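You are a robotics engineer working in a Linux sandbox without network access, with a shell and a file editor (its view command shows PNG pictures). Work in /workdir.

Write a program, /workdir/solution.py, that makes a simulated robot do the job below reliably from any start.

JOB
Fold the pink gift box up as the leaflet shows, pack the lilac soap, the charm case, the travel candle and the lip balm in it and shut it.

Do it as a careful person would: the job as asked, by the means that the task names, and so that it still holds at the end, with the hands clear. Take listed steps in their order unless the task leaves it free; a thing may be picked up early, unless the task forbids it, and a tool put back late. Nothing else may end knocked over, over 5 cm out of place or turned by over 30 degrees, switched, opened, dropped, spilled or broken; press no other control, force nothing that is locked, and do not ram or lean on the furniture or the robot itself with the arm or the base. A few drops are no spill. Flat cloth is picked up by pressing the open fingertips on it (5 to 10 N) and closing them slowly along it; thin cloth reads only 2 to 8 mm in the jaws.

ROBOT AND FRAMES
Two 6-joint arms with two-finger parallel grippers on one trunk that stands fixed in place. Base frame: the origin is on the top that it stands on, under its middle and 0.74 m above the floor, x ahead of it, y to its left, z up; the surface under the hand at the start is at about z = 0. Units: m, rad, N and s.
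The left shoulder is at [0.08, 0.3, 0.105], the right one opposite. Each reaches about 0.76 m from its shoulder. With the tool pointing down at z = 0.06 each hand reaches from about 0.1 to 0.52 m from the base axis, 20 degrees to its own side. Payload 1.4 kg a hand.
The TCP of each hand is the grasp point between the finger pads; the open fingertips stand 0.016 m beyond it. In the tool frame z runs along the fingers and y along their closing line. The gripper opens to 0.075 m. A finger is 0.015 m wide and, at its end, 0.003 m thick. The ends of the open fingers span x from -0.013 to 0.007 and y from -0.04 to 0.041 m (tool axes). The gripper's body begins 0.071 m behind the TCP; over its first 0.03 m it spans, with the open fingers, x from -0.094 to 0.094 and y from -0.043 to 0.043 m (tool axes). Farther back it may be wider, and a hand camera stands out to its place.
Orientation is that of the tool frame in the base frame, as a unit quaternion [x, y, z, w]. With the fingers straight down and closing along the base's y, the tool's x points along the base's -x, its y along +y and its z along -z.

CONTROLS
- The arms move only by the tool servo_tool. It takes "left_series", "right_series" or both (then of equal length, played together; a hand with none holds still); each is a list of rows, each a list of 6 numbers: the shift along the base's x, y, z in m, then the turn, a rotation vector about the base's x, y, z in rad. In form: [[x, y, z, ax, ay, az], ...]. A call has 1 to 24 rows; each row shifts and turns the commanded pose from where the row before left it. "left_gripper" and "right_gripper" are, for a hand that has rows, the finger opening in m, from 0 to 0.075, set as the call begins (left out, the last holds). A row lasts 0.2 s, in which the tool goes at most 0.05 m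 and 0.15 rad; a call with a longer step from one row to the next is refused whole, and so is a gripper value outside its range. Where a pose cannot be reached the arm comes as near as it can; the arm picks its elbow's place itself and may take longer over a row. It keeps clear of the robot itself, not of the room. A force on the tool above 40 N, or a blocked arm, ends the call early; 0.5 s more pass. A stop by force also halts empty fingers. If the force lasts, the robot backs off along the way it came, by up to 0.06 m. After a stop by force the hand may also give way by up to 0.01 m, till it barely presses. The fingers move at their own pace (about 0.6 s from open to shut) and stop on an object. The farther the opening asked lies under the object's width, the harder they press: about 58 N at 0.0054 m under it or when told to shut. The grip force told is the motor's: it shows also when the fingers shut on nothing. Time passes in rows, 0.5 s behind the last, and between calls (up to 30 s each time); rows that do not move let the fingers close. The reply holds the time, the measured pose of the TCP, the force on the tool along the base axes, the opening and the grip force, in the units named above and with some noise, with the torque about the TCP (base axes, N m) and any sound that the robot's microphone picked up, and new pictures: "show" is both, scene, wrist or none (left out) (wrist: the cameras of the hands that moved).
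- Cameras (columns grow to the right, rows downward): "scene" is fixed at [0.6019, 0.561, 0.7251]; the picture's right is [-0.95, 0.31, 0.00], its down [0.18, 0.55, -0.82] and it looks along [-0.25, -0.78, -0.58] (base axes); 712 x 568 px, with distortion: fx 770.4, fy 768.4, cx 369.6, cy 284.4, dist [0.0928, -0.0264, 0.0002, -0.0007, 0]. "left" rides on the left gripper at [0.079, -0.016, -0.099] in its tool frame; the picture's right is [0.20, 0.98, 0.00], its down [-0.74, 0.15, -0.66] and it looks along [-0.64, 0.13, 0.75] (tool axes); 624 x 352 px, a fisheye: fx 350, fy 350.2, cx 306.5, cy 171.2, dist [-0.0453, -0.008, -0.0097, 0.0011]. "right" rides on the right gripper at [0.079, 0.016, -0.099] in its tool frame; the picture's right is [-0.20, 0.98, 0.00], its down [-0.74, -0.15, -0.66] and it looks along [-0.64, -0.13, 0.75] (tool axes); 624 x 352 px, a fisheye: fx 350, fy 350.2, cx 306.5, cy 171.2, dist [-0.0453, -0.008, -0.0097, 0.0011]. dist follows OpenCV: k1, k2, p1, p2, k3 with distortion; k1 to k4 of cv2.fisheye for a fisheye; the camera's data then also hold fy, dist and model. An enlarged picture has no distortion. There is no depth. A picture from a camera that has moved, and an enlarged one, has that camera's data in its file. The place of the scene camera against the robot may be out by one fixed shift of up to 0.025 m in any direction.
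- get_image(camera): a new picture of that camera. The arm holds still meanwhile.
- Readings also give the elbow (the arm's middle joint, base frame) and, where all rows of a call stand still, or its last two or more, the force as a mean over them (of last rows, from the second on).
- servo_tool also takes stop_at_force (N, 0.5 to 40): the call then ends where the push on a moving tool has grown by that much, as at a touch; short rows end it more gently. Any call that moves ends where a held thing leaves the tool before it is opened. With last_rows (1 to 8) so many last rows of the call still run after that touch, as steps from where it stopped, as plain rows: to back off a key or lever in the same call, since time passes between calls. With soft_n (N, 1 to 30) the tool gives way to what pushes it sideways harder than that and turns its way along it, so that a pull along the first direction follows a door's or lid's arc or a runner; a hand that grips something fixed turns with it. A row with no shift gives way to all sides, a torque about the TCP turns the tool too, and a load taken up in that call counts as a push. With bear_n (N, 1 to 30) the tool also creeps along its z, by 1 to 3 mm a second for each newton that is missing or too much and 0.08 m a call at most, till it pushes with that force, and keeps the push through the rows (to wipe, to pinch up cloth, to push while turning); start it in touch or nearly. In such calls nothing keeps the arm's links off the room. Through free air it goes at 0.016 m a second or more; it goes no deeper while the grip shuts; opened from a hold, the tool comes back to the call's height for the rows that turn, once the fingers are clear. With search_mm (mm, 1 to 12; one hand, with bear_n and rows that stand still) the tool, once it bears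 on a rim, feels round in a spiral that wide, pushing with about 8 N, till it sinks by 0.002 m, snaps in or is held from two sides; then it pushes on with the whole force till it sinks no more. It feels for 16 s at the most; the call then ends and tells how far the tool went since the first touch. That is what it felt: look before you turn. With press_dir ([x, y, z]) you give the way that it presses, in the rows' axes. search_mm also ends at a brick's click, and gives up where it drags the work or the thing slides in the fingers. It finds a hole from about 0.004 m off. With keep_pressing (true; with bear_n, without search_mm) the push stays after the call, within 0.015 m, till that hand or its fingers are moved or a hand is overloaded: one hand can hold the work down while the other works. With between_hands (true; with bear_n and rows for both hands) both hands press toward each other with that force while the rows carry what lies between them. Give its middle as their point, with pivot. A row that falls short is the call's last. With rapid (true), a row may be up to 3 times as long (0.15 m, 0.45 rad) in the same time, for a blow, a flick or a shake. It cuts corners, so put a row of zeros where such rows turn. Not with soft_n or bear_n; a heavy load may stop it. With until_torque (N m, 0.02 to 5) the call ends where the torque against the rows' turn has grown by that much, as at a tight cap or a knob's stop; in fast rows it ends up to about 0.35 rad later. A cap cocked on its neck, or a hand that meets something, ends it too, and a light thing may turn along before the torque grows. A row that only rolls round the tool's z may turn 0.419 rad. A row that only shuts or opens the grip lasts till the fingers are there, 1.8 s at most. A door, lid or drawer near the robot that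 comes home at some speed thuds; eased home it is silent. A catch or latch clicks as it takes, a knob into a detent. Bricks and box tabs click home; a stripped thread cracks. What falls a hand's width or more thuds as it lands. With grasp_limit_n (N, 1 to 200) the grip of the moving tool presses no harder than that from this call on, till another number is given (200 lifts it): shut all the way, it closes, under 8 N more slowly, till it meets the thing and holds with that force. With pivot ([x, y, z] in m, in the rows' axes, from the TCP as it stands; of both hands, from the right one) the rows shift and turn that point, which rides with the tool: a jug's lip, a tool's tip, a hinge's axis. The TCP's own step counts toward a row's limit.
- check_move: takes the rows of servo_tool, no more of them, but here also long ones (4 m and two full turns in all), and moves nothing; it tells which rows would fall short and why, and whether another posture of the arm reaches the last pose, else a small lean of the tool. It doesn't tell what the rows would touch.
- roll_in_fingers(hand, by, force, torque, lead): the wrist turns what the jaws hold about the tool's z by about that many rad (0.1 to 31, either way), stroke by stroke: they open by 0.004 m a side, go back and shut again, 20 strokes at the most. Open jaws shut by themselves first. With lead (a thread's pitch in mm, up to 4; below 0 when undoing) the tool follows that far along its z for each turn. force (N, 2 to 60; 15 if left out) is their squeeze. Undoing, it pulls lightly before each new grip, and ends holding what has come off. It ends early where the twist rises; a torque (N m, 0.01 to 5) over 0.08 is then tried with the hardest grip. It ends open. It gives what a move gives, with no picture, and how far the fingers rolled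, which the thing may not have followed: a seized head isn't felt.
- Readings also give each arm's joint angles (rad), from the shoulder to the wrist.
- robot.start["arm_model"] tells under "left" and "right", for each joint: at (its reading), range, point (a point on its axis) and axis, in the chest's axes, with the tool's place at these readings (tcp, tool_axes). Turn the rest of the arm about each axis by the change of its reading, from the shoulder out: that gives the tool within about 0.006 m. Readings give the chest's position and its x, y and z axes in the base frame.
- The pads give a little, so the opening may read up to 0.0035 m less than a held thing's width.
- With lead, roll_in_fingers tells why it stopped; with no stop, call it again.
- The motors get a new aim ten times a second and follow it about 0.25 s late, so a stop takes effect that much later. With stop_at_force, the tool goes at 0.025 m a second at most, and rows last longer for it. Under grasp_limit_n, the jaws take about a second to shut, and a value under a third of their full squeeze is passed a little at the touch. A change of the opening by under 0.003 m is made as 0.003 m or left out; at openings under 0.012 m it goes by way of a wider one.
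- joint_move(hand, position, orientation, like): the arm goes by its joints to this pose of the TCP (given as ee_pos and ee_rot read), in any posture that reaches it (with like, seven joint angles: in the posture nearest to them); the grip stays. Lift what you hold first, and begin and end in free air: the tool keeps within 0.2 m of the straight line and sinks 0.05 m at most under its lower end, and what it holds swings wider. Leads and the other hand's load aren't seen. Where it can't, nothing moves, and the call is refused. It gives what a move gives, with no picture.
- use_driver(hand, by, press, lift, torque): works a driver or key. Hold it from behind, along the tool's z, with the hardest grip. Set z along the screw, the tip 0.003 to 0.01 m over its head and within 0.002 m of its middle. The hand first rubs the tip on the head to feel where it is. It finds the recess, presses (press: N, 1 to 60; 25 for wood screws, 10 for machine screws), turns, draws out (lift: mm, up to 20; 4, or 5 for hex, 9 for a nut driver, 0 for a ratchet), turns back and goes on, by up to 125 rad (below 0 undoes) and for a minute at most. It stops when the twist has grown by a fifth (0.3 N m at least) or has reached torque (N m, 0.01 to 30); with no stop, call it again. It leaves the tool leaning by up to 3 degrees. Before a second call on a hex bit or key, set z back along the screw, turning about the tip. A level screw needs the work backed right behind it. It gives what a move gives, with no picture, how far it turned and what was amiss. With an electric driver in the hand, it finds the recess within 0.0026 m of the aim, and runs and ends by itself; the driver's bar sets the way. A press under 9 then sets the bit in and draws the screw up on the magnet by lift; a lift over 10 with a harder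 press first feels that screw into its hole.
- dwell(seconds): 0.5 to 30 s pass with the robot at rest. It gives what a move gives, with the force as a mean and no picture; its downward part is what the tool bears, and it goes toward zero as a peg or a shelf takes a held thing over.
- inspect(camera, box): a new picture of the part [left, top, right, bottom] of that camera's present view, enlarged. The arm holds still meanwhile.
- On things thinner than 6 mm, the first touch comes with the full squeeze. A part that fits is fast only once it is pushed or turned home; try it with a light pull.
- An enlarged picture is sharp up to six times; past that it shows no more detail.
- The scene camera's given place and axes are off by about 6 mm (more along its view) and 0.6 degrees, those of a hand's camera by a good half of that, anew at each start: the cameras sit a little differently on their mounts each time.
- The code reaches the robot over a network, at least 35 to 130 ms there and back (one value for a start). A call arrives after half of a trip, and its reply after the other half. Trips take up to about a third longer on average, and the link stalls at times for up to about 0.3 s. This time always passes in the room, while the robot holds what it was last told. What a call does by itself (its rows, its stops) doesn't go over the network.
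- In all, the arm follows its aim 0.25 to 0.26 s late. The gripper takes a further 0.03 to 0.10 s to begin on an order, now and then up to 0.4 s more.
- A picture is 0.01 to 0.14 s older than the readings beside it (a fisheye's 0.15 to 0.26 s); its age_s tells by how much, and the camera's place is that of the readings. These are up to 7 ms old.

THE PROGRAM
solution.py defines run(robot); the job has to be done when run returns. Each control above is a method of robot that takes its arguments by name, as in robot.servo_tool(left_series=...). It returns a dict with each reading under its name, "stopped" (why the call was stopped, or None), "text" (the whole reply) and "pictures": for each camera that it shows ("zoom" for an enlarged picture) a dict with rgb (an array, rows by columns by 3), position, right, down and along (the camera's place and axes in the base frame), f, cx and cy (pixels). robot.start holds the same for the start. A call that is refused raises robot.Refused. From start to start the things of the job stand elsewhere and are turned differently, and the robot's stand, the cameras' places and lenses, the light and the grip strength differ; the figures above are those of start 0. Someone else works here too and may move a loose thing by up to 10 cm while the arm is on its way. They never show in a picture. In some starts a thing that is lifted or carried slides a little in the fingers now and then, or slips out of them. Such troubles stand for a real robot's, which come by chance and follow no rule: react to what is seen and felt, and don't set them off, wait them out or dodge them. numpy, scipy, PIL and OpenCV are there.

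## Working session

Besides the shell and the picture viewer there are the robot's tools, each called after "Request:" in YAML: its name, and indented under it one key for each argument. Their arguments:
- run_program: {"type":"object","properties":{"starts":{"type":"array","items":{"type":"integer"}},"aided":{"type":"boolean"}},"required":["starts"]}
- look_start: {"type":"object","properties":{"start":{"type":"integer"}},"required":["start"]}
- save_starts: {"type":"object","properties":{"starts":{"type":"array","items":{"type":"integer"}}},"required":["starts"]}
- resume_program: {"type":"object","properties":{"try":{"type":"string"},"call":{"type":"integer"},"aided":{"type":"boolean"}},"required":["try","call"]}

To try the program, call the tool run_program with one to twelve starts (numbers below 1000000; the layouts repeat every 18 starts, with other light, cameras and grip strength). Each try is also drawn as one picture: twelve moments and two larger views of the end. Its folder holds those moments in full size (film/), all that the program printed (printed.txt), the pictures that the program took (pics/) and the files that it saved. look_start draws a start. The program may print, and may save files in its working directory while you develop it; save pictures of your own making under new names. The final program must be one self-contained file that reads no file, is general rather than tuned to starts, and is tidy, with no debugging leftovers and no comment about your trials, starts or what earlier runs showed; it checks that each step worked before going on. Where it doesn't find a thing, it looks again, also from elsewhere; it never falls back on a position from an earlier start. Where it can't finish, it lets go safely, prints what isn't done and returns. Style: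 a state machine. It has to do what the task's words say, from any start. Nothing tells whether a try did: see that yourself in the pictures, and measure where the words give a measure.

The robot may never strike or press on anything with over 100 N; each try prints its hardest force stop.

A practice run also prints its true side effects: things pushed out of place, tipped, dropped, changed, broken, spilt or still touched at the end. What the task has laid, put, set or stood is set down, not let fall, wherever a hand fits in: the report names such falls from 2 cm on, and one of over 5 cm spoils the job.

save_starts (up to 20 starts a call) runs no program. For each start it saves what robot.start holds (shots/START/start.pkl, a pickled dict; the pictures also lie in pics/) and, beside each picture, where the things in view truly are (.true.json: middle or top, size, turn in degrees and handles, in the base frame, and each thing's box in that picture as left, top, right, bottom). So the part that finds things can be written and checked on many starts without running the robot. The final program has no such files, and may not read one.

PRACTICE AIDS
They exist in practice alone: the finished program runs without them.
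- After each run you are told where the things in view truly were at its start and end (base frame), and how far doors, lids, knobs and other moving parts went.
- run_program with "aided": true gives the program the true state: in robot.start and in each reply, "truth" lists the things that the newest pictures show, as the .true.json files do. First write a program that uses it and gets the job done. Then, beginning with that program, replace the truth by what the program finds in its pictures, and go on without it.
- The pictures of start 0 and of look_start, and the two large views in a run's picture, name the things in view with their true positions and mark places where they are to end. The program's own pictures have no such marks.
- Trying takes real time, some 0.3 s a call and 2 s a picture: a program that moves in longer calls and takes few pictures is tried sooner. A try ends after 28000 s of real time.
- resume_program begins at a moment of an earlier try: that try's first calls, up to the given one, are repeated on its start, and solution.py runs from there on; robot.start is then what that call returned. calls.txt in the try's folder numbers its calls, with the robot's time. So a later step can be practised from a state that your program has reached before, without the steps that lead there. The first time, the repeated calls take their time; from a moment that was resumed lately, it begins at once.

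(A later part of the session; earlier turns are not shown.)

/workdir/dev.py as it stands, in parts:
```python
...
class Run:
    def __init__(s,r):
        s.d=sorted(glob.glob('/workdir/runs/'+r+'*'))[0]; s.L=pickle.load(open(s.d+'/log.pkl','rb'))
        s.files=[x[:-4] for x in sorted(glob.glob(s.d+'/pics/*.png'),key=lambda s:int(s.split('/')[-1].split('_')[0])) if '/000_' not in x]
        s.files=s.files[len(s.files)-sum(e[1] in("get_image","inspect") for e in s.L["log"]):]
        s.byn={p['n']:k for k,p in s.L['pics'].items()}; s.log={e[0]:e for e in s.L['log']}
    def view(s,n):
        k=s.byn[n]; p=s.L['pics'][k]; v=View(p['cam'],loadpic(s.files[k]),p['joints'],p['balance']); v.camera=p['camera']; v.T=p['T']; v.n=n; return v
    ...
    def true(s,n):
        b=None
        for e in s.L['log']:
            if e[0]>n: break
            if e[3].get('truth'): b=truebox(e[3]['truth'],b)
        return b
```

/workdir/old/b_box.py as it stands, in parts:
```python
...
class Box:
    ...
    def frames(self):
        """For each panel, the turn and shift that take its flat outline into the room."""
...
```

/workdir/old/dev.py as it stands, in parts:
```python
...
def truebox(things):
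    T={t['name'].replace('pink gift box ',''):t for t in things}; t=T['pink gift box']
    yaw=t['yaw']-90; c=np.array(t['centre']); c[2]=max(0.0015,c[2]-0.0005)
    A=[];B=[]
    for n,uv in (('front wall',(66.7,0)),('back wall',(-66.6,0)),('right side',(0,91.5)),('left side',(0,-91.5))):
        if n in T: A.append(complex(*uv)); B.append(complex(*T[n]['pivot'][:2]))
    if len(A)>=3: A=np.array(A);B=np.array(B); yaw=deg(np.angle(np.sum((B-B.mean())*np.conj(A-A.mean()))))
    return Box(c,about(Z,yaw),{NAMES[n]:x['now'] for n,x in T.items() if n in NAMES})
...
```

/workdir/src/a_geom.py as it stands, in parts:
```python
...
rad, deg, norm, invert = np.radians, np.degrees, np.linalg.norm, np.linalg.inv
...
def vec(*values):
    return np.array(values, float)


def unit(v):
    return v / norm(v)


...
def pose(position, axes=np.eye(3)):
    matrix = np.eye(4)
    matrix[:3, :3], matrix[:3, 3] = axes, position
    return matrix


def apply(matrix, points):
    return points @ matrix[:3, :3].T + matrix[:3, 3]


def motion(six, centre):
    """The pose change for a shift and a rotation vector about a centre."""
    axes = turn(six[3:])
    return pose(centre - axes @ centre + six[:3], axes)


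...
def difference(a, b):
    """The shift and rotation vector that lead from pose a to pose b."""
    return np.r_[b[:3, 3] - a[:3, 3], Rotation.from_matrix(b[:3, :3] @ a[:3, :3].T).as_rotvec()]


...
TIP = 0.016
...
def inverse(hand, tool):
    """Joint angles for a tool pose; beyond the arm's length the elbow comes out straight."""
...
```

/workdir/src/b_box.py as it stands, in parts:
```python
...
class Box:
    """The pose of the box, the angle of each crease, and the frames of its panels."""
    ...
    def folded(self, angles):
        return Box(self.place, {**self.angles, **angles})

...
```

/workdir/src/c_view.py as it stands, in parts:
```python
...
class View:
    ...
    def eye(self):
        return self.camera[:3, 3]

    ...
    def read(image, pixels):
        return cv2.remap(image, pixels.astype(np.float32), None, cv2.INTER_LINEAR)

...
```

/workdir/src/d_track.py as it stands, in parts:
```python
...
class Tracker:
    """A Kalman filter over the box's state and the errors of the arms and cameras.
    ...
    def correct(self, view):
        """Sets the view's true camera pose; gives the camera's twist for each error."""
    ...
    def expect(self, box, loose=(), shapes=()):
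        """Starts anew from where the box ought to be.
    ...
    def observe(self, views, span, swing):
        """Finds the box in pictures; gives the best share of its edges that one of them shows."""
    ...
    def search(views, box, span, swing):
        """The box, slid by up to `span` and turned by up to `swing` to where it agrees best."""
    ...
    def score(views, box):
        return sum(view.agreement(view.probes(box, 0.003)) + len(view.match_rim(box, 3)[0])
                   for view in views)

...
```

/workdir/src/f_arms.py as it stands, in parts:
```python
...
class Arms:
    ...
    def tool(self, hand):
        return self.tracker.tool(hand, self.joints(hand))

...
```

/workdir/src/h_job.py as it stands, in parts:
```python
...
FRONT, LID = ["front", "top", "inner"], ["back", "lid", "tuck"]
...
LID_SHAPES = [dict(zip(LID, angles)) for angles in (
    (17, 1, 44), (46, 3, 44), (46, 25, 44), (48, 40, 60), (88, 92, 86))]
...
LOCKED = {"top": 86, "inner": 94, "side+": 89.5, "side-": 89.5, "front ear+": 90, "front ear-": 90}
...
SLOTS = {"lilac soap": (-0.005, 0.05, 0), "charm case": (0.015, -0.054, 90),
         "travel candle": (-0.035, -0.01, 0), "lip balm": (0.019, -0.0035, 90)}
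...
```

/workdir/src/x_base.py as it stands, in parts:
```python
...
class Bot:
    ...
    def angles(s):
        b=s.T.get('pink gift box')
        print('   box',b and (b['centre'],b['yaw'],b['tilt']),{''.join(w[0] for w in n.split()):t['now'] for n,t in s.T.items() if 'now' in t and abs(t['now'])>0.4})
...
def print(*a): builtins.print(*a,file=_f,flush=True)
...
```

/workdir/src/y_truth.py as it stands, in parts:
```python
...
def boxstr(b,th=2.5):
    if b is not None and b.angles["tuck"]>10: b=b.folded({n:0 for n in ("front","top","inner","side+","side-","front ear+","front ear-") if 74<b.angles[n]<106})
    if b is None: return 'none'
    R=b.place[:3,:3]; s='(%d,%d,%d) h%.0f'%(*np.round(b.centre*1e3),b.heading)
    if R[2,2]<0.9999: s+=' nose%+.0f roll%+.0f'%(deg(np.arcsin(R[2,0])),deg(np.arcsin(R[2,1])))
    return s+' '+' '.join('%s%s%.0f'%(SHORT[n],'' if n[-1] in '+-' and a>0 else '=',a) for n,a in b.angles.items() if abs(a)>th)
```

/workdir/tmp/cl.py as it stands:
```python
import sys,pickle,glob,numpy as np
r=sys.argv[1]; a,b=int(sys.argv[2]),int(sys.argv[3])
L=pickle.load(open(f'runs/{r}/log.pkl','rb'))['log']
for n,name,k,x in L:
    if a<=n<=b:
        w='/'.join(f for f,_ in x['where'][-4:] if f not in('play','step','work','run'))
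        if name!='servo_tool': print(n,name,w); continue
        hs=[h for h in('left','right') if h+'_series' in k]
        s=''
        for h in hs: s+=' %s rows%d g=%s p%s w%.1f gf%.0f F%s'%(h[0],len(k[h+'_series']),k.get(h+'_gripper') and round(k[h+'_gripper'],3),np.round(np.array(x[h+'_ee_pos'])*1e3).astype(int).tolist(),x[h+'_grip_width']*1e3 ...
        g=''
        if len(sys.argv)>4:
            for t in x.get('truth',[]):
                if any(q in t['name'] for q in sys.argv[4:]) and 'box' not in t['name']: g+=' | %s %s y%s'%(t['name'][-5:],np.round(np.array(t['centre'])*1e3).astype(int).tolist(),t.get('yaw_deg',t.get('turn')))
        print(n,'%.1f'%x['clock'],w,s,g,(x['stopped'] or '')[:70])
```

```bash
cd /workdir && sed -i "s|s.d=sorted(glob.glob('/workdir/runs/'+r+'\*'))\[0\]|s.d=sorted(glob.glob('/workdir/runs/'+r.rstrip('/')+'*'))[0]|" dev.py && cat > tmp/k12.py <<'E'
exec(open('/workdir/dev.py').read())
D=[]
for d in sorted(sum((glob.glob('runs/%s*'%r) for r in sys.argv[1:]),[])):
    R=Run(d.split('/')[-1]); b=None
    lv=[l.split() for l in open(d+'/out.txt') if '. pick' in l]; i=-1; last=None
    for n,name,k,x in R.L['log']:
        if x.get('truth'): b=truebox(x['truth'],b)
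        w=[f for f,_ in x['where']]
        if 'hover' in w and name=='get_image': last=n
        if 'ferry' in w and 'let_go' not in w and 'ferry' not in [f for f,_ in R.log[n-1][3]['where']]: i+=1; xg=R.log[n-1][3]
        if 'pack' in w and 'unload' in w and 'grip' in w and 'park' not in w:
            h='left' if 'left_series' in k else 'right'; x0=R.log[n-1][3]
            m,S=[(m,pickle.loads(s)) for m,s in R.L['snaps'] if m<n][-1]; t=Tracker(); t.errors=S['errors']; B=Box(*S['box'])
            tl=lambda x:t.tool(h,inverse(h,pose(x[h+'_ee_pos'],Rotation.from_quat(x[h+'_ee_rot']).as_matrix())))
            T=invert(B.place)@tl(x0); tip=apply(T,TIP*Z); ax=unit(T[:2,0])
            g=min(SLOTS,key=lambda g:norm(tip[:2]-SLOTS[g][:2])); c=[t for t in x0['truth'] if t['name']==g]
            lean=int(lv[i][3]); level=float(lv[i][5]); eye=R.L['pics'][R.byn[last]]['camera'][:3,3]; p=apply(tl(xg),TIP*Z); slope=norm((eye-p)[:2])/(eye[2]-0.02)
            if c and level<15: D.append((h[0],g[:5],lean,level,slope,(apply(invert(b.place),vec(*c[0]['centre']))[:2]-tip[:2])@ax*1e3-0.1*lean))
for lean in (0,12,26,40):
  for h in 'lr':
    A=np.array([d[2:] for d in D if d[2]==lean and d[0]==h])
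    if len(A): print(h,lean,len(A),'level %.1f+-%.1f slope %.2f off %.1f+-%.1f'%(A[:,1].mean(),A[:,1].std(),A[:,2].mean(),A[:,3].mean(),A[:,3].std()), 'fit',np.polyfit(A[:,1],A[:,3],1).round(2) if len(A)>3 else '')
for g in ('lilac','charm','trave','lip b'):
    A=np.array([d[2:] for d in D if d[1]==g]); print(g,'%.1f+-%.1f'%(A[:,3].mean(),A[:,3].std()))
E
python3 tmp/k12.py 069 071
```

```text
l 0 2 level 10.5+-3.5 slope 0.54 off -3.2+-2.3 fit 
r 0 1 level 1.0+-0.0 slope 0.58 off -0.6+-0.0 fit 
l 12 26 level 5.1+-1.6 slope 0.90 off -3.3+-3.5 fit [-0.13 -2.66]
r 12 19 level 2.9+-1.7 slope 0.88 off -0.8+-4.2 fit [-0.15 -0.42]
r 26 17 level 4.8+-1.5 slope 1.38 off -3.2+-2.7 fit [ 0.8  -7.04]
r 40 1 level 3.0+-0.0 slope 2.02 off -14.5+-0.0 fit 
lilac -5.7+-3.1
charm -4.7+-3.1
trave 0.3+-3.4
lip b -0.4+-1.9
```

```bash
cd /workdir && for s in 44 52; do ./out 071 $s | sed -n '/== roll_front/,$p' | grep -v '^   [0-9]' | head -22 | cut -c1-135; done; cat tmp/rl.py
```

```text
== roll_front 256 t469 (266,-2,2) h66 fr=38 s+64 fe+68 be+85 s-92 fe-89 be-87
  . look 258 l q0.62 -1 -1 +0.1
== lock_front 280 t499 (266,-4,2) h67 fr=90 to=69 in=111 s+88 fe+90 be+85 s-88 fe-90 be-87
== recover 284 t505 (265,-5,2) h66 fr=90 to=68 in=112 s+88 fe+90 be+84 s-88 fe-90 be-85
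!! TROUBLE stopped in row 8 (right hand): the held thing left the tool; the commanded pose is now the measured one ['lock_front', 'trav
  . look 290 lr q0.71 -1 +0 +0.4 to 6/41 in 12/63 fe+ 62/76
== check_front 290 t516 (264,9,2) h66 fr=51 to=41 in=63 s+76 fe+76 be+84 s-73 fe-81 be-85
== raise_front 290 t516 (264,9,2) h66 fr=51 to=41 in=63 s+76 fe+76 be+84 s-73 fe-81 be-85
== roll_front 297 t532 (266,3,2) h66 fr=50 to=40 in=62 s+76 fe+76 be+84 s-92 fe-88 be-85
  . look 299 l q0.58 -5 +7 +0.2 to 5/40 in 12/62 fe+ 62/75
== recover 319 t560 (265,1,2) h67 fr=-3 to=42 in=57 s+79 fe+35 be+84 s-87 fe-78 be-85
!! TROUBLE the inner wall does not come down ['roll_front']
  . look 328 lr q0.68 +1 +8 +0.2 to 80/34 in 25/53 fe+ 62/52
== raise_front 328 t572 (251,-22,2) h68 fr=11 to=34 in=53 s+67 fe+52 be+84 s-69 fe-77 be-85
== roll_front 335 t588 (262,-6,2) h66 to=34 in=53 s+67 fe+52 be+84 s-92 fe-76 be-85
  . look 337 l q0.62 -5 +2 +0.2 to 78/34 in 36/53
== recover 357 t615 (262,-7,2) h66 to=72 in=113 s+64 fe+111 be+84 s-87 fe-78 be-85
!! TROUBLE the inner wall does not come down ['roll_front']
  . look 366 lr q0.78 -1 +2 +0.1 to 79/43 in 32/67 fe+ 58/76
== raise_front 366 t626 (260,-9,2) h67 fr=12 to=43 in=67 s+64 fe+76 be+84 s-54 fe-78 be-85
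== roll_front 373 t643 (265,1,2) h66 to=43 in=67 s+64 fe+76 be+84 s-92 fe-78 be-85
  . look 375 l q0.74 -4 +3 +0.1 to 78/43 in 39/67 fe+ 58/76
== roll_front 286 t499 (258,0,2) h66 fr=42 s+62 fe+66 be+86 s-92 fe-88 be-87
  . look 288 l q0.56 +4 +1 -0.3
== lock_front 311 t529 (257,-3,2) h67 fr=90 to=68 in=112 s+88 fe+90 be+86 s-88 fe-90 be-87
== recover 315 t534 (254,-3,2) h66 fr=90 to=68 in=112 s+88 fe+90 be+86 s-88 fe-90 be-87
!! TROUBLE stopped in row 4 (right hand): the held thing left the tool; the commanded pose is now the measured one ['lock_front', 'trav
  . look 321 lr q0.46 +21 +22 +0.1 fr 97/51 to 3/38 in 2/64
== check_front 321 t541 (253,8,2) h66 fr=51 to=38 in=64 s+75 fe+76 be+86 s-71 fe-82 be-86
== raise_front 321 t541 (253,8,2) h66 fr=51 to=38 in=64 s+75 fe+76 be+86 s-71 fe-82 be-86
== roll_front 329 t557 (247,-13,2) h66 fr=51 to=38 in=63 s+75 fe+76 be+85 s-91 fe-88 be-86
  . look 331 l q0.51 +2 +14 -0.4 fr 95/51 to 3/38 in 2/63 be- 77/86
== lock_front 354 t588 (247,-14,2) h66 fr=90 to=-7 in=17 s+57 fe+89 be+85 s-90 fe-90 be-86
  . look 359 r q0.18 +32 +50 +2.1 to 61/-9 in 110/18 s+ 87/57 s- 88/72 be- 77/86
== recover 359 t593 (251,-12,2) h68 fr=90 to=-9 in=18 s+57 fe+90 be+85 s-72 fe-90 be-86
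!! TROUBLE the right hand cannot reach its goal ['lock_front', 'settle', 'solve']
  . look 365 lr q0.71 +7 +3 -0.1 to 18/4 in 20/35
== check_front 365 t604 (242,-16,2) h70 fr=52 to=4 in=35 s+57 fe+70 be+85 s-70 fe-81 be-86
== raise_front 365 t604 (242,-16,2) h70 fr=52 to=4 in=35 s+57 fe+70 be+85 s-70 fe-81 be-86
== roll_front 373 t620 (256,0,2) h66 fr=51 to=4 in=35 s+57 fe+70 be+85 s-92 fe-88 be-86
  . look 375 l q0.59 +4 -2 -0.3
== recover 396 t649 (255,0,2) h67 fr=82 to=4 in=52 s+62 fe+88 be+85 s-86 fe-88 be-86
!! TROUBLE the inner wall does not come down ['roll_front']
  . look 405 lr q0.72 +7 +3 -0.1 to 16/3 in 21/34
# rl.py RUN [k] : roll+lock trace
exec(open('/workdir/dev.py').read())
for r in sys.argv[1:]:
  r,*k=r.split(':'); R=Run(r); print('##',r); b=None; prev=None
  for n,name,kw,e in R.L['log']:
    if e.get('truth'): b=truebox(e['truth'],b)
    w=[x[0] for x in e['where']]
    if name!='servo_tool' or not ('roll_front' in w or 'lock_front' in w): continue
    if k and not int(k[0])<=n<=int(k[1]): continue
    S=pickle.loads([s for m,s in R.L['snaps'] if m<=n][-1]); t=Tracker(); t.errors=S['errors']
    B=Box(*[l['found'] for l in R.L['looks'] if l['n']<=n][-1]) if R.L['looks'][0]['n']<=n else Box(*S['box'])
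    h='left' if 'left_series' in kw else 'right'
    T=invert(B.place)@t.tool(h,inverse(h,pose(e[h+'_ee_pos'],Rotation.from_quat(e[h+'_ee_rot']).as_matrix()))); wd=e[h+'_grip_width']; a=b.angles
    tips=[np.round(apply(T,vec(0,s*wd/2,TIP))*1e3).astype(int) for s in (1,-1)]
    print(n,h[0],w[-2][:6],'%d,%d|%d,%d v%d'%(tips[0][0],tips[0][2],tips[1][0],tips[1][2],tips[0][1]),'F%d,%d'%tuple((B.place[:3,:3].T@e[h+'_wrist_force'])[::2]),'f%.0f t%.0f i%.0f s%.0f/%.0f e%.0f/%.0f'%tuple(a[x] for x in ('front','top','inner','side+','side-','front ear+','front ear-')),'%.0f,%.0f,%.0f h%.0f'%(*b.centre*1e3,b.heading),e.get('heard') or '')
```

```bash
cd /workdir && python3 tmp/cl.py 071_start44 280 285 | cut -c1-140; python3 tmp/cl.py 071_start52 311 316 | cut -c1-140; python3 tmp/rl.py 071_start44:278:284 071_start52:309:315 071_start43:268:285 | grep -v ' l '; cat > tmp/k13.py <<'E'
exec(open('/workdir/dev.py').read())
for r,n in (('071_start44',284),('071_start52',315)):
    R=Run(r); x=R.log[n-1][3]; p=np.array(x['right_ee_pos']); rows=np.array(R.log[n][2]['right_series']); print(((p+np.cumsum(rows[:,:3],0))*1e3).round().astype(int).tolist()); print(R.log[n][3]['text'][-500:])
E
python3 tmp/k13.py | grep -v -E 'chest|elbow|joint'
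```

```text
280 498.9 roll_front/pinch  l rows3 g=0.0 p[250, 65, 24] w9.2 gf7 F[1, 0, 2]  
281 500.0 lock_front/release  r rows2 g=None p[337, -76, 34] w2.2 gf59 F[0, 0, 6]  
282 501.4 lock_front/release/grip  r rows1 g=0.024 p[337, -75, 35] w24.1 gf0 F[0, 0, 0]  
283 502.4 lock_front/release  r rows2 g=None p[328, -97, 58] w24.1 gf0 F[0, 1, -1]  
284 505.1 lock_front/travel  r rows8 g=0.0 p[359, 10, 75] w0.0 gf44 F[-3, -3, -2]  stopped in row 8 (right hand): the held thing left the to
285 inspect recover/zoom
311 529.4 roll_front/pinch  l rows3 g=0.0 p[237, 78, 21] w9.3 gf6 F[1, 0, -2]  
312 530.4 lock_front/release  r rows2 g=None p[329, -72, 34] w2.2 gf58 F[-1, -2, 4]  
313 531.3 lock_front/release/grip  r rows1 g=0.024 p[329, -73, 34] w24.0 gf0 F[-1, -1, 0]  
314 532.3 lock_front/release  r rows2 g=None p[318, -94, 60] w24.0 gf0 F[-1, 0, -1]  
315 533.6 lock_front/travel  r rows8 g=0.0 p[338, -50, 78] w0.0 gf43 F[-3, -2, -1]  stopped in row 4 (right hand): the held thing left the t
316 get_image recover/zoom/picture/picture
## 071_start44
279 r hold_s -34,15|-34,15 v-90 F0,16 f90 t69 i112 s88/88 e90/90 266,-4,2 h66 
281 r releas -33,17|-33,17 v-91 F0,6 f90 t69 i111 s88/88 e90/90 266,-4,2 h66 
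282 r grip -33,18|-32,17 v-79 F0,0 f90 t69 i111 s88/88 e90/90 265,-4,2 h66 
283 r releas -56,40|-56,39 v-80 F0,-1 f90 t69 i111 s88/88 e90/90 265,-5,2 h66 
284 r travel 53,58|53,58 v-73 F-3,-1 f90 t68 i112 s88/88 e90/90 265,-5,2 h66 
## 071_start52
310 r hold_s -32,16|-32,16 v-91 F0,10 f90 t68 i112 s88/88 e90/90 257,-3,2 h67 
312 r releas -30,18|-30,18 v-91 F-2,3 f90 t68 i112 s88/88 e90/90 257,-3,2 h67 
313 r grip -30,18|-30,17 v-81 F-1,0 f90 t68 i112 s88/88 e90/90 257,-3,2 h67 
314 r releas -54,44|-54,43 v-79 F0,-1 f90 t68 i112 s88/88 e90/90 256,-3,2 h67 
315 r travel -7,61|-7,61 v-91 F-3,-1 f90 t68 i112 s88/88 e90/90 254,-3,2 h66 
## 071_start43
[[325, -101, 51], [336, -81, 57], [345, -60, 61], [352, -41, 66], [356, -22, 69], [358, -4, 69], [357, 13, 68], [357, 13, 68]]
014]
right_wrist_force: [-2.6, -2.6, -1.6]
right_moment: [0.0, -0.04, 0.03]
right_grip_width: 0.0
right_grasp_force: 44.5
stopped in row 8 (right hand): the held thing left the tool; the commanded pose is now the measured one
[[313, -97, 53], [323, -77, 62], [332, -57, 68], [338, -38, 72], [343, -19, 74], [346, -2, 75], [346, 15, 73], [346, 15, 73]]
104]
right_wrist_force: [-3.2, -2.0, -1.1]
right_moment: [0.02, -0.05, 0.0]
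right_grip_width: 0.0
right_grasp_force: 43.2
stopped in row 4 (right hand): the held thing left the tool; the commanded pose is now the measured one
```

```bash
cd /workdir && ./out 071 47 | sed -n '/== raise_lid/,$p' | head -8 | cut -c1-135; cat > tmp/k14.py <<'E'
exec(open('/workdir/dev.py').read())
for r in sys.argv[1:]:
    R=Run(r); b=None; seen=False; print(r)
    for n,name,k,x in R.L['log']:
        if x.get('truth'): b=truebox(x['truth'],b)
        w=[f for f,_ in x['where']]
        if 'raise_lid' in w:
            seen=True
            if name!='servo_tool' or 'take' in w: continue
            S=pickle.loads([s for m,s in R.L['snaps'] if m<n][-1]); t=Tracker(); t.errors=S['errors']; m=[m for m,s in R.L['snaps'] if m<n][-1]; off=R.true(m).place@invert(Box(*S['box']).place)
            h='left' if 'left_series' in k else 'right'
            T=invert(b.place)@off@t.tool(h,inverse(h,pose(x[h+'_ee_pos'],Rotation.from_quat(x[h+'_ee_rot']).as_matrix())))
            print(n,h[0],w[-2][:7],(apply(T,TIP*Z)*1e3).round().astype(int).tolist(),np.round(b.place[:3,:3].T@x[h+'_wrist_force']).astype(int).tolist(),boxstr(b))
        elif seen: break
E
python3 tmp/k14.py 071_start47
```

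```text
== raise_lid 454 t772 (277,80,2) h94 ba=17 tu=43 be+86 w+89 be-87 w-89
  . look 463 r q0.58 -9 +1 +1.4
  . look 474 l q0.60 -6 +1 +1.0 li 95/51 tu 86/43
== tuck_in 474 t808 (287,88,2) h94 ba=91 li=51 tu=43 be+90 w+89 be-90 w-89
== recover 474 t808 (287,88,2) h94 ba=91 li=51 tu=43 be+90 w+89 be-90 w-89
!! TROUBLE the lid is not over the box ['tuck_in']
   474  (287,88,2) h94 ba=91 li=51 tu=43 be+90 w+89 be-90 w-89 | w 0.0 0.0 F [1, 0, 0] [-1, -1, 2]
  . look 481 lr q0.61 -7 -1 +0.9
071_start47
461 l guide [66, 1, 18] [0, 1, 1] (286,88,2) h94 ba=17 tu=43 be+85 w+89 be-87 w-89
462 r pose_ar [-154, -14, 239] [-1, 1, 0] (286,89,2) h94 ba=17 tu=43 be+85 w+89 be-87 w-89
464 r raise_l [-281, 0, 17] [0, 0, 1] (286,89,2) h94 ba=16 tu=43 be+85 w+89 be-87 w-89
465 r raise_l [-64, 3, 126] [-3, 1, 0] (286,89,2) h94 ba=84 li=9 tu=43 be+85 w+89 be-87 w-89
466 r raise_l [-110, -1, 122] [0, -2, 1] (286,89,2) h94 ba=67 li=6 tu=43 be+85 w+89 be-87 w-89
467 l release [66, 1, 18] [-2, -2, 2] (286,89,2) h94 ba=67 li=6 tu=43 be+85 w+89 be-87 w-89
468 l grip [67, 1, 18] [0, 0, 1] (286,89,2) h94 ba=67 li=6 tu=43 be+85 w+89 be-87 w-89
469 l release [69, 13, 51] [1, 1, -2] (286,91,2) h94 ba=66 li=5 tu=43 be+85 w+89 be-87 w-89
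470 l raise_l [100, 1, 69] [-1, -2, 1] (286,90,2) h94 ba=67 li=5 tu=43 be+85 w+89 be-87 w-89
471 l lead [72, -3, 27] [2, -1, 0] (287,88,2) h94 ba=68 li=5 tu=43 be+85 w+89 be-87 w-89
472 r raise_l [0, -1, 92] [-2, 1, 1] (287,88,2) h94 ba=91 li=51 tu=43 be+85 w+89 be-87 w-89
473 l lead [119, 2, 126] [0, -1, 0] (287,88,2) h94 ba=91 li=51 tu=43 be+90 w+89 be-90 w-89
```

```bash
cd /workdir && ./out 071 47 | sed -n '/== recover 474/,$p' | grep -v '^   [0-9]' | sed -n '3,24p' | cut -c1-150; sed -i 's/elif seen: break/elif seen and n>int(os.environ.get("N",0)): break/; s/if name!=.servo_tool. or .take. in w: continue/if name!="servo_tool" or "take" in w or "release" in w or n<int(os.environ.get("A",0)): continue/' tmp/k14.py; A=480 N=530 python3 tmp/k14.py 071_start47
```

```text
  . look 481 lr q0.61 -7 -1 +0.9
== check_lid 481 t817 (286,95,2) h94 ba=47 li=26 tu=42 be+89 w+89 be-88 w-89
== raise_lid 481 t817 (286,95,2) h94 ba=47 li=26 tu=42 be+89 w+89 be-88 w-89
  >> 487 proached as far as the arm can: row 3 (row 3: joint 4 at its end (1 is at the shoulder); short by 0.019 m and 0.122 rad)
== recover 487 t832 (286,92,2) h95 ba=46 li=25 tu=42 be+86 w+89 be-88 w-89
!! TROUBLE an arm fell short of its path ['raise_lid', 'pose_arms', 'play']
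  . look 495 lr q0.59 -7 +1 +1.3
== check_lid 495 t842 (286,92,2) h95 ba=47 li=25 tu=42 be+86 w+89 be-88 w-89
== raise_lid 495 t842 (286,92,2) h95 ba=47 li=25 tu=42 be+86 w+89 be-88 w-89
  . look 503 r q0.44 -7 -0 +1.6
  . look 514 l q0.60 -6 +1 +1.3 tu 52/42
== tuck_in 514 t882 (288,81,2) h94 ba=91 li=55 tu=42 be+90 w+89 be-90 w-89
  . look 532 lr q0.50 -7 -0 +1.1
== check_lid 532 t905 (292,76,2) h93 ba=51 li=50 tu=37 be+89 w+89 be-88 w-89
== raise_lid 532 t905 (292,76,2) h93 ba=51 li=50 tu=37 be+89 w+89 be-88 w-89
  . look 540 r q0.40 -9 -2 +1.2
  . look 551 l q0.60 -4 +0 +1.1 ba 87/69 li 91/61 tu 86/37 be+ 87/103 be- 89/103
== tuck_in 551 t945 (297,107,2) h96 ba=69 li=61 tu=37 be+103 w+88 be-103 w-88
== recover 551 t945 (297,107,2) h96 ba=69 li=61 tu=37 be+103 w+88 be-103 w-88
!! TROUBLE the lid is not over the box ['tuck_in']
  . look 557 lr q0.52 -7 -0 +0.9
== check_lid 557 t955 (297,107,2) h96 ba=51 li=50 tu=38 be+87 w+88 be-88 w-88
071_start47
486 l guide [66, 3, 18] [2, 2, 2] (286,92,2) h94 ba=46 li=25 tu=42 be+86 w+89 be-88 w-89
487 r pose_ar [-370, -49, 209] [0, 1, -2] (286,92,2) h95 ba=46 li=25 tu=42 be+86 w+89 be-88 w-89
501 l guide [66, -3, 16] [1, 2, 1] (287,85,2) h95 ba=45 li=25 tu=42 be+86 w+89 be-88 w-89
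502 r pose_ar [-154, -10, 235] [-1, -2, 0] (287,85,2) h95 ba=45 li=25 tu=42 be+86 w+89 be-88 w-89
504 r raise_l [-282, -4, 12] [1, 1, 1] (287,85,2) h95 ba=45 li=25 tu=42 be+86 w+89 be-88 w-89
505 r raise_l [-64, 5, 124] [-1, 1, 0] (287,85,2) h95 ba=70 li=31 tu=42 be+86 w+89 be-88 w-89
506 r raise_l [-109, -1, 120] [2, -2, -1] (287,85,2) h95 ba=53 li=27 tu=42 be+86 w+89 be-88 w-89
510 l raise_l [96, -1, 67] [-1, -3, 0] (288,85,2) h95 ba=53 li=27 tu=42 be+86 w+89 be-88 w-89
511 l lead [72, -6, 27] [1, -1, 0] (288,81,2) h94 ba=54 li=28 tu=42 be+86 w+89 be-88 w-89
512 r raise_l [2, 1, 87] [-1, 1, 0] (288,81,2) h94 ba=91 li=55 tu=42 be+86 w+89 be-88 w-89
513 l lead [116, 0, 123] [1, -1, -1] (288,81,2) h94 ba=91 li=55 tu=42 be+90 w+89 be-90 w-89
```

```bash
cd /workdir && cat > tmp/tk.py <<'E'
exec(open('/workdir/dev.py').read())
# closing trace: tk.py RUN[:first call] ...  (lower fingertip in tuck frame r,n ; upper fingertip over lid)
for r in sys.argv[1:]:
    r,*k0=r.split(':'); R=Run(r); b=None; seen=False; out=[]
    for n,name,k,x in R.L['log']:
        if x.get('truth'): b=truebox(x['truth'],b)
        w=[f for f,_ in x['where']]
        if k0 and n<int(k0[0]): continue
        if 'tuck_in' in w and name=='servo_tool' and 'look' not in w and 'release' not in w and 'rise' not in w:
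            if not seen:
                S=pickle.loads([s for m,s in R.L['snaps'] if m<n][-1]); t=Tracker(); t.errors=S['errors']; T0=R.true(n-1); off=T0.place@invert(Box(*S['box']).place)
                out.append('trk %.0f/%.0f/%.0f'%tuple(S['box'][1][k] for k in LID)+' true %.0f/%.0f/%.0f:'%tuple(T0.angles[k] for k in LID))
            seen=True; B=Box(np.eye(4),b.angles); a=b.angles
            T=invert(b.place)@off@t.tool('left',inverse('left',pose(x['left_ee_pos'],Rotation.from_quat(x['left_ee_rot']).as_matrix())))
            tip=apply(invert(B.frames['tuck'])@T,vec(0,x['left_grip_width']/2,TIP))
            if len(out) not in(2,9,10): out.append('%.0f/%.0f/%.0f r%.0f n%.0f,'%(a['back'],a['lid'],a['tuck'],(-0.2323-tip[0])*1e3,tip[2]*1e3))
            else: out.append('')
        elif seen: break
    print(r,*out)
E
python3 tmp/tk.py 071_start47:514 071_start{39,41,43,45,49} 071_start5/; cat > tmp/k15.py <<'E'
exec(open('/workdir/dev.py').read())
R=Run('071_start47'); x=R.log[486][3]; T=pose(x['right_ee_pos'],Rotation.from_quat(x['right_ee_rot']).as_matrix())
for row in R.log[487][2]['right_series']:
    T=motion(np.array(row),T[:3,3])@T; print(inverse('right',T).round(2))
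E
python3 tmp/k15.py | head -6
```

```text
071_start47 trk 92/51/52 true 91/55/42: 83/70/52 r14 n-4,  85/78/64 r13 n-4, 85/79/78 r12 n-2, 85/79/78 r13 n-2, 85/79/80 r13 n-1, 85/79/80 r13 n-1, 85/79/77 r17 n-2,   89/87/28 r13 n-5,
071_start39 trk 91/53/42 true 91/54/43: 87/63/58 r21 n-6,  84/74/65 r20 n-6, 84/74/92 r18 n-4, 85/77/95 r18 n-4, 86/82/98 r17 n-3, 86/84/98 r17 n-3, 86/86/91 r9 n-4,   87/90/88 r1 n-13,
071_start41 trk 90/56/40 true 91/55/43: 86/66/57 r20 n-4,  84/74/65 r19 n-4, 84/74/91 r18 n-3, 85/78/95 r18 n-3, 86/83/95 r18 n-3, 86/85/95 r17 n-3, 86/86/91 r11 n-3,   87/91/88 r1 n-14,
071_start43 trk 92/53/45 true 91/54/43: 87/64/56 r20 n-3,  84/75/66 r19 n-3, 85/74/93 r18 n-3, 85/78/97 r18 n-2, 86/83/99 r18 n-2, 86/85/98 r17 n-2, 86/86/90 r10 n-2,   87/91/88 r1 n-11,
071_start45 trk 90/53/41 true 91/53/43: 88/59/59 r23 n-2,  84/72/68 r22 n-2, 84/72/94 r21 n-1, 85/75/97 r21 n-2, 86/81/99 r21 n-2, 86/83/100 r21 n-1, 86/85/91 r13 n-2,   87/92/88 r3 n-16,
071_start49 trk 91/52/42 true 91/52/43: 88/58/61 r24 n-0,  84/71/71 r25 n-1, 84/70/94 r25 n-1, 84/74/97 r25 n-1, 85/79/97 r25 n-1, 86/81/100 r24 n-0, 86/84/91 r14 n-1,   87/90/89 r4 n-8,
071_start5/ trk 91/58/42 true 91/58/43: 85/70/54 r19 n-4,  84/74/65 r18 n-4, 84/74/96 r16 n-3, 85/78/99 r16 n-3, 86/84/99 r16 n-3, 86/85/99 r15 n-3, 86/86/90 r10 n-3,   87/91/88 r1 n-14,
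[0.06 0.13 1.43 1.38 0.   0.02]
[0.06 0.16 1.22 1.55 0.   0.02]
[0.07 0.15 1.23 1.55 0.07 0.13]
[0.08 0.14 1.24 1.55 0.14 0.25]
[0.09 0.13 1.25 1.55 0.21 0.36]
[0.1  0.12 1.28 1.54 0.28 0.47]
```

```bash
cd /workdir
cat > tmp/k16.py <<'E'
exec(open('/workdir/dev.py').read())
H=[dict(zip(FRONT,a)) for a in ((0,0,0),(42,0,0),(50,20,15),(50,33,35),(51,40,63))]+[{**LOCKED,'front':89}]
for r,n in (('071_start44',290),('071_start52',321),('071_start52',365),('071_start43',None),('071_start41',None)):
    R=Run(r)
    if n is None: n=[m for m,s in R.L['snaps'] if pickle.loads(s)['state']=='check_front'][0]
    l=[l for l in R.L['looks'] if l['n']<=n][-1]; T=Box(*l['true'])
    t=Tracker(); t.errors=l['errors'].copy(); t.spread=l['spread'].copy()
    G=Box(*l['guess']).folded({'side+':69,'side-':69,'front ear+':68,'front ear-':80}); vs=[R.view(l['n']-1),R.view(l['n'])]
    for v in vs: t.correct(v)
    Bs=[t.search(vs,G.folded(h),0.12,40) for h in H]
    sc=[t.score(vs,b) for b in Bs]
    t.expect(G.folded(H[int(np.argmax(sc))])); q=t.observe(vs,0.12,40); B=t.box
    K=FRONT+['side+','side-']
    f=lambda B:(difference(T.place,B.place)[[0,1,2,5]]*(1e3,1e3,1e3,57.3)).round().tolist()
    print(r,np.round(sc).astype(int),'trk',[round(B.angles[k]) for k in K],'true',[round(T.angles[k]) for k in K],'%.2f'%q,f(B))
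E
python3 tmp/k16.py; python3 tmp/rl.py 071_start44:298:304
```

```text
071_start44 [189 190 338 525 597 235] trk [53, 37, 65, 75, 73] true [51, 41, 63, 76, 73] 0.80 [-1.0, 1.0, 0.0, 0.0]
071_start52 [279 279 475 635 678 219] trk [54, 36, 65, 74, 70] true [51, 38, 64, 75, 71] 0.79 [7.0, 3.0, 0.0, -0.0]
071_start52 [156 166 313 263 300  34] trk [51, 21, 17, 56, 70] true [52, 4, 35, 57, 70] 0.72 [6.0, 2.0, 0.0, -0.0]
071_start43 [ 20 -45 -20 122 125 596] trk [89, 88, 94, 88, 89] true [89, 92, 87, 89, 89] 0.79 [8.0, -4.0, -0.0, -1.0]
071_start41 [ 69  71  12  44   3 431] trk [88, 89, 94, 89, 87] true [89, 82, 97, 89, 89] 0.82 [-16.0, -1.0, 0.0, 1.0]
## 071_start44
298 l roll_f 175,52|126,68 v37 F0,0 f50 t40 i62 s76/92 e75/88 266,3,2 h66 
300 l roll_f 101,55|55,79 v47 F0,0 f50 t40 i62 s75/92 e75/88 266,3,2 h66 
301 l roll 85,44|38,66 v53 F3,4 f48 t41 i62 s75/92 e74/88 266,3,2 h66 
302 l roll 99,27|48,37 v53 F3,3 f21 t46 i63 s71/92 e66/88 266,3,2 h66 
303 l roll 98,31|47,43 v52 F2,2 f25 t47 i63 s70/92 e70/88 266,3,2 h66 
304 l roll 100,26|49,34 v53 F3,3 f19 t47 i63 s70/92 e68/88 266,3,2 h66 
```

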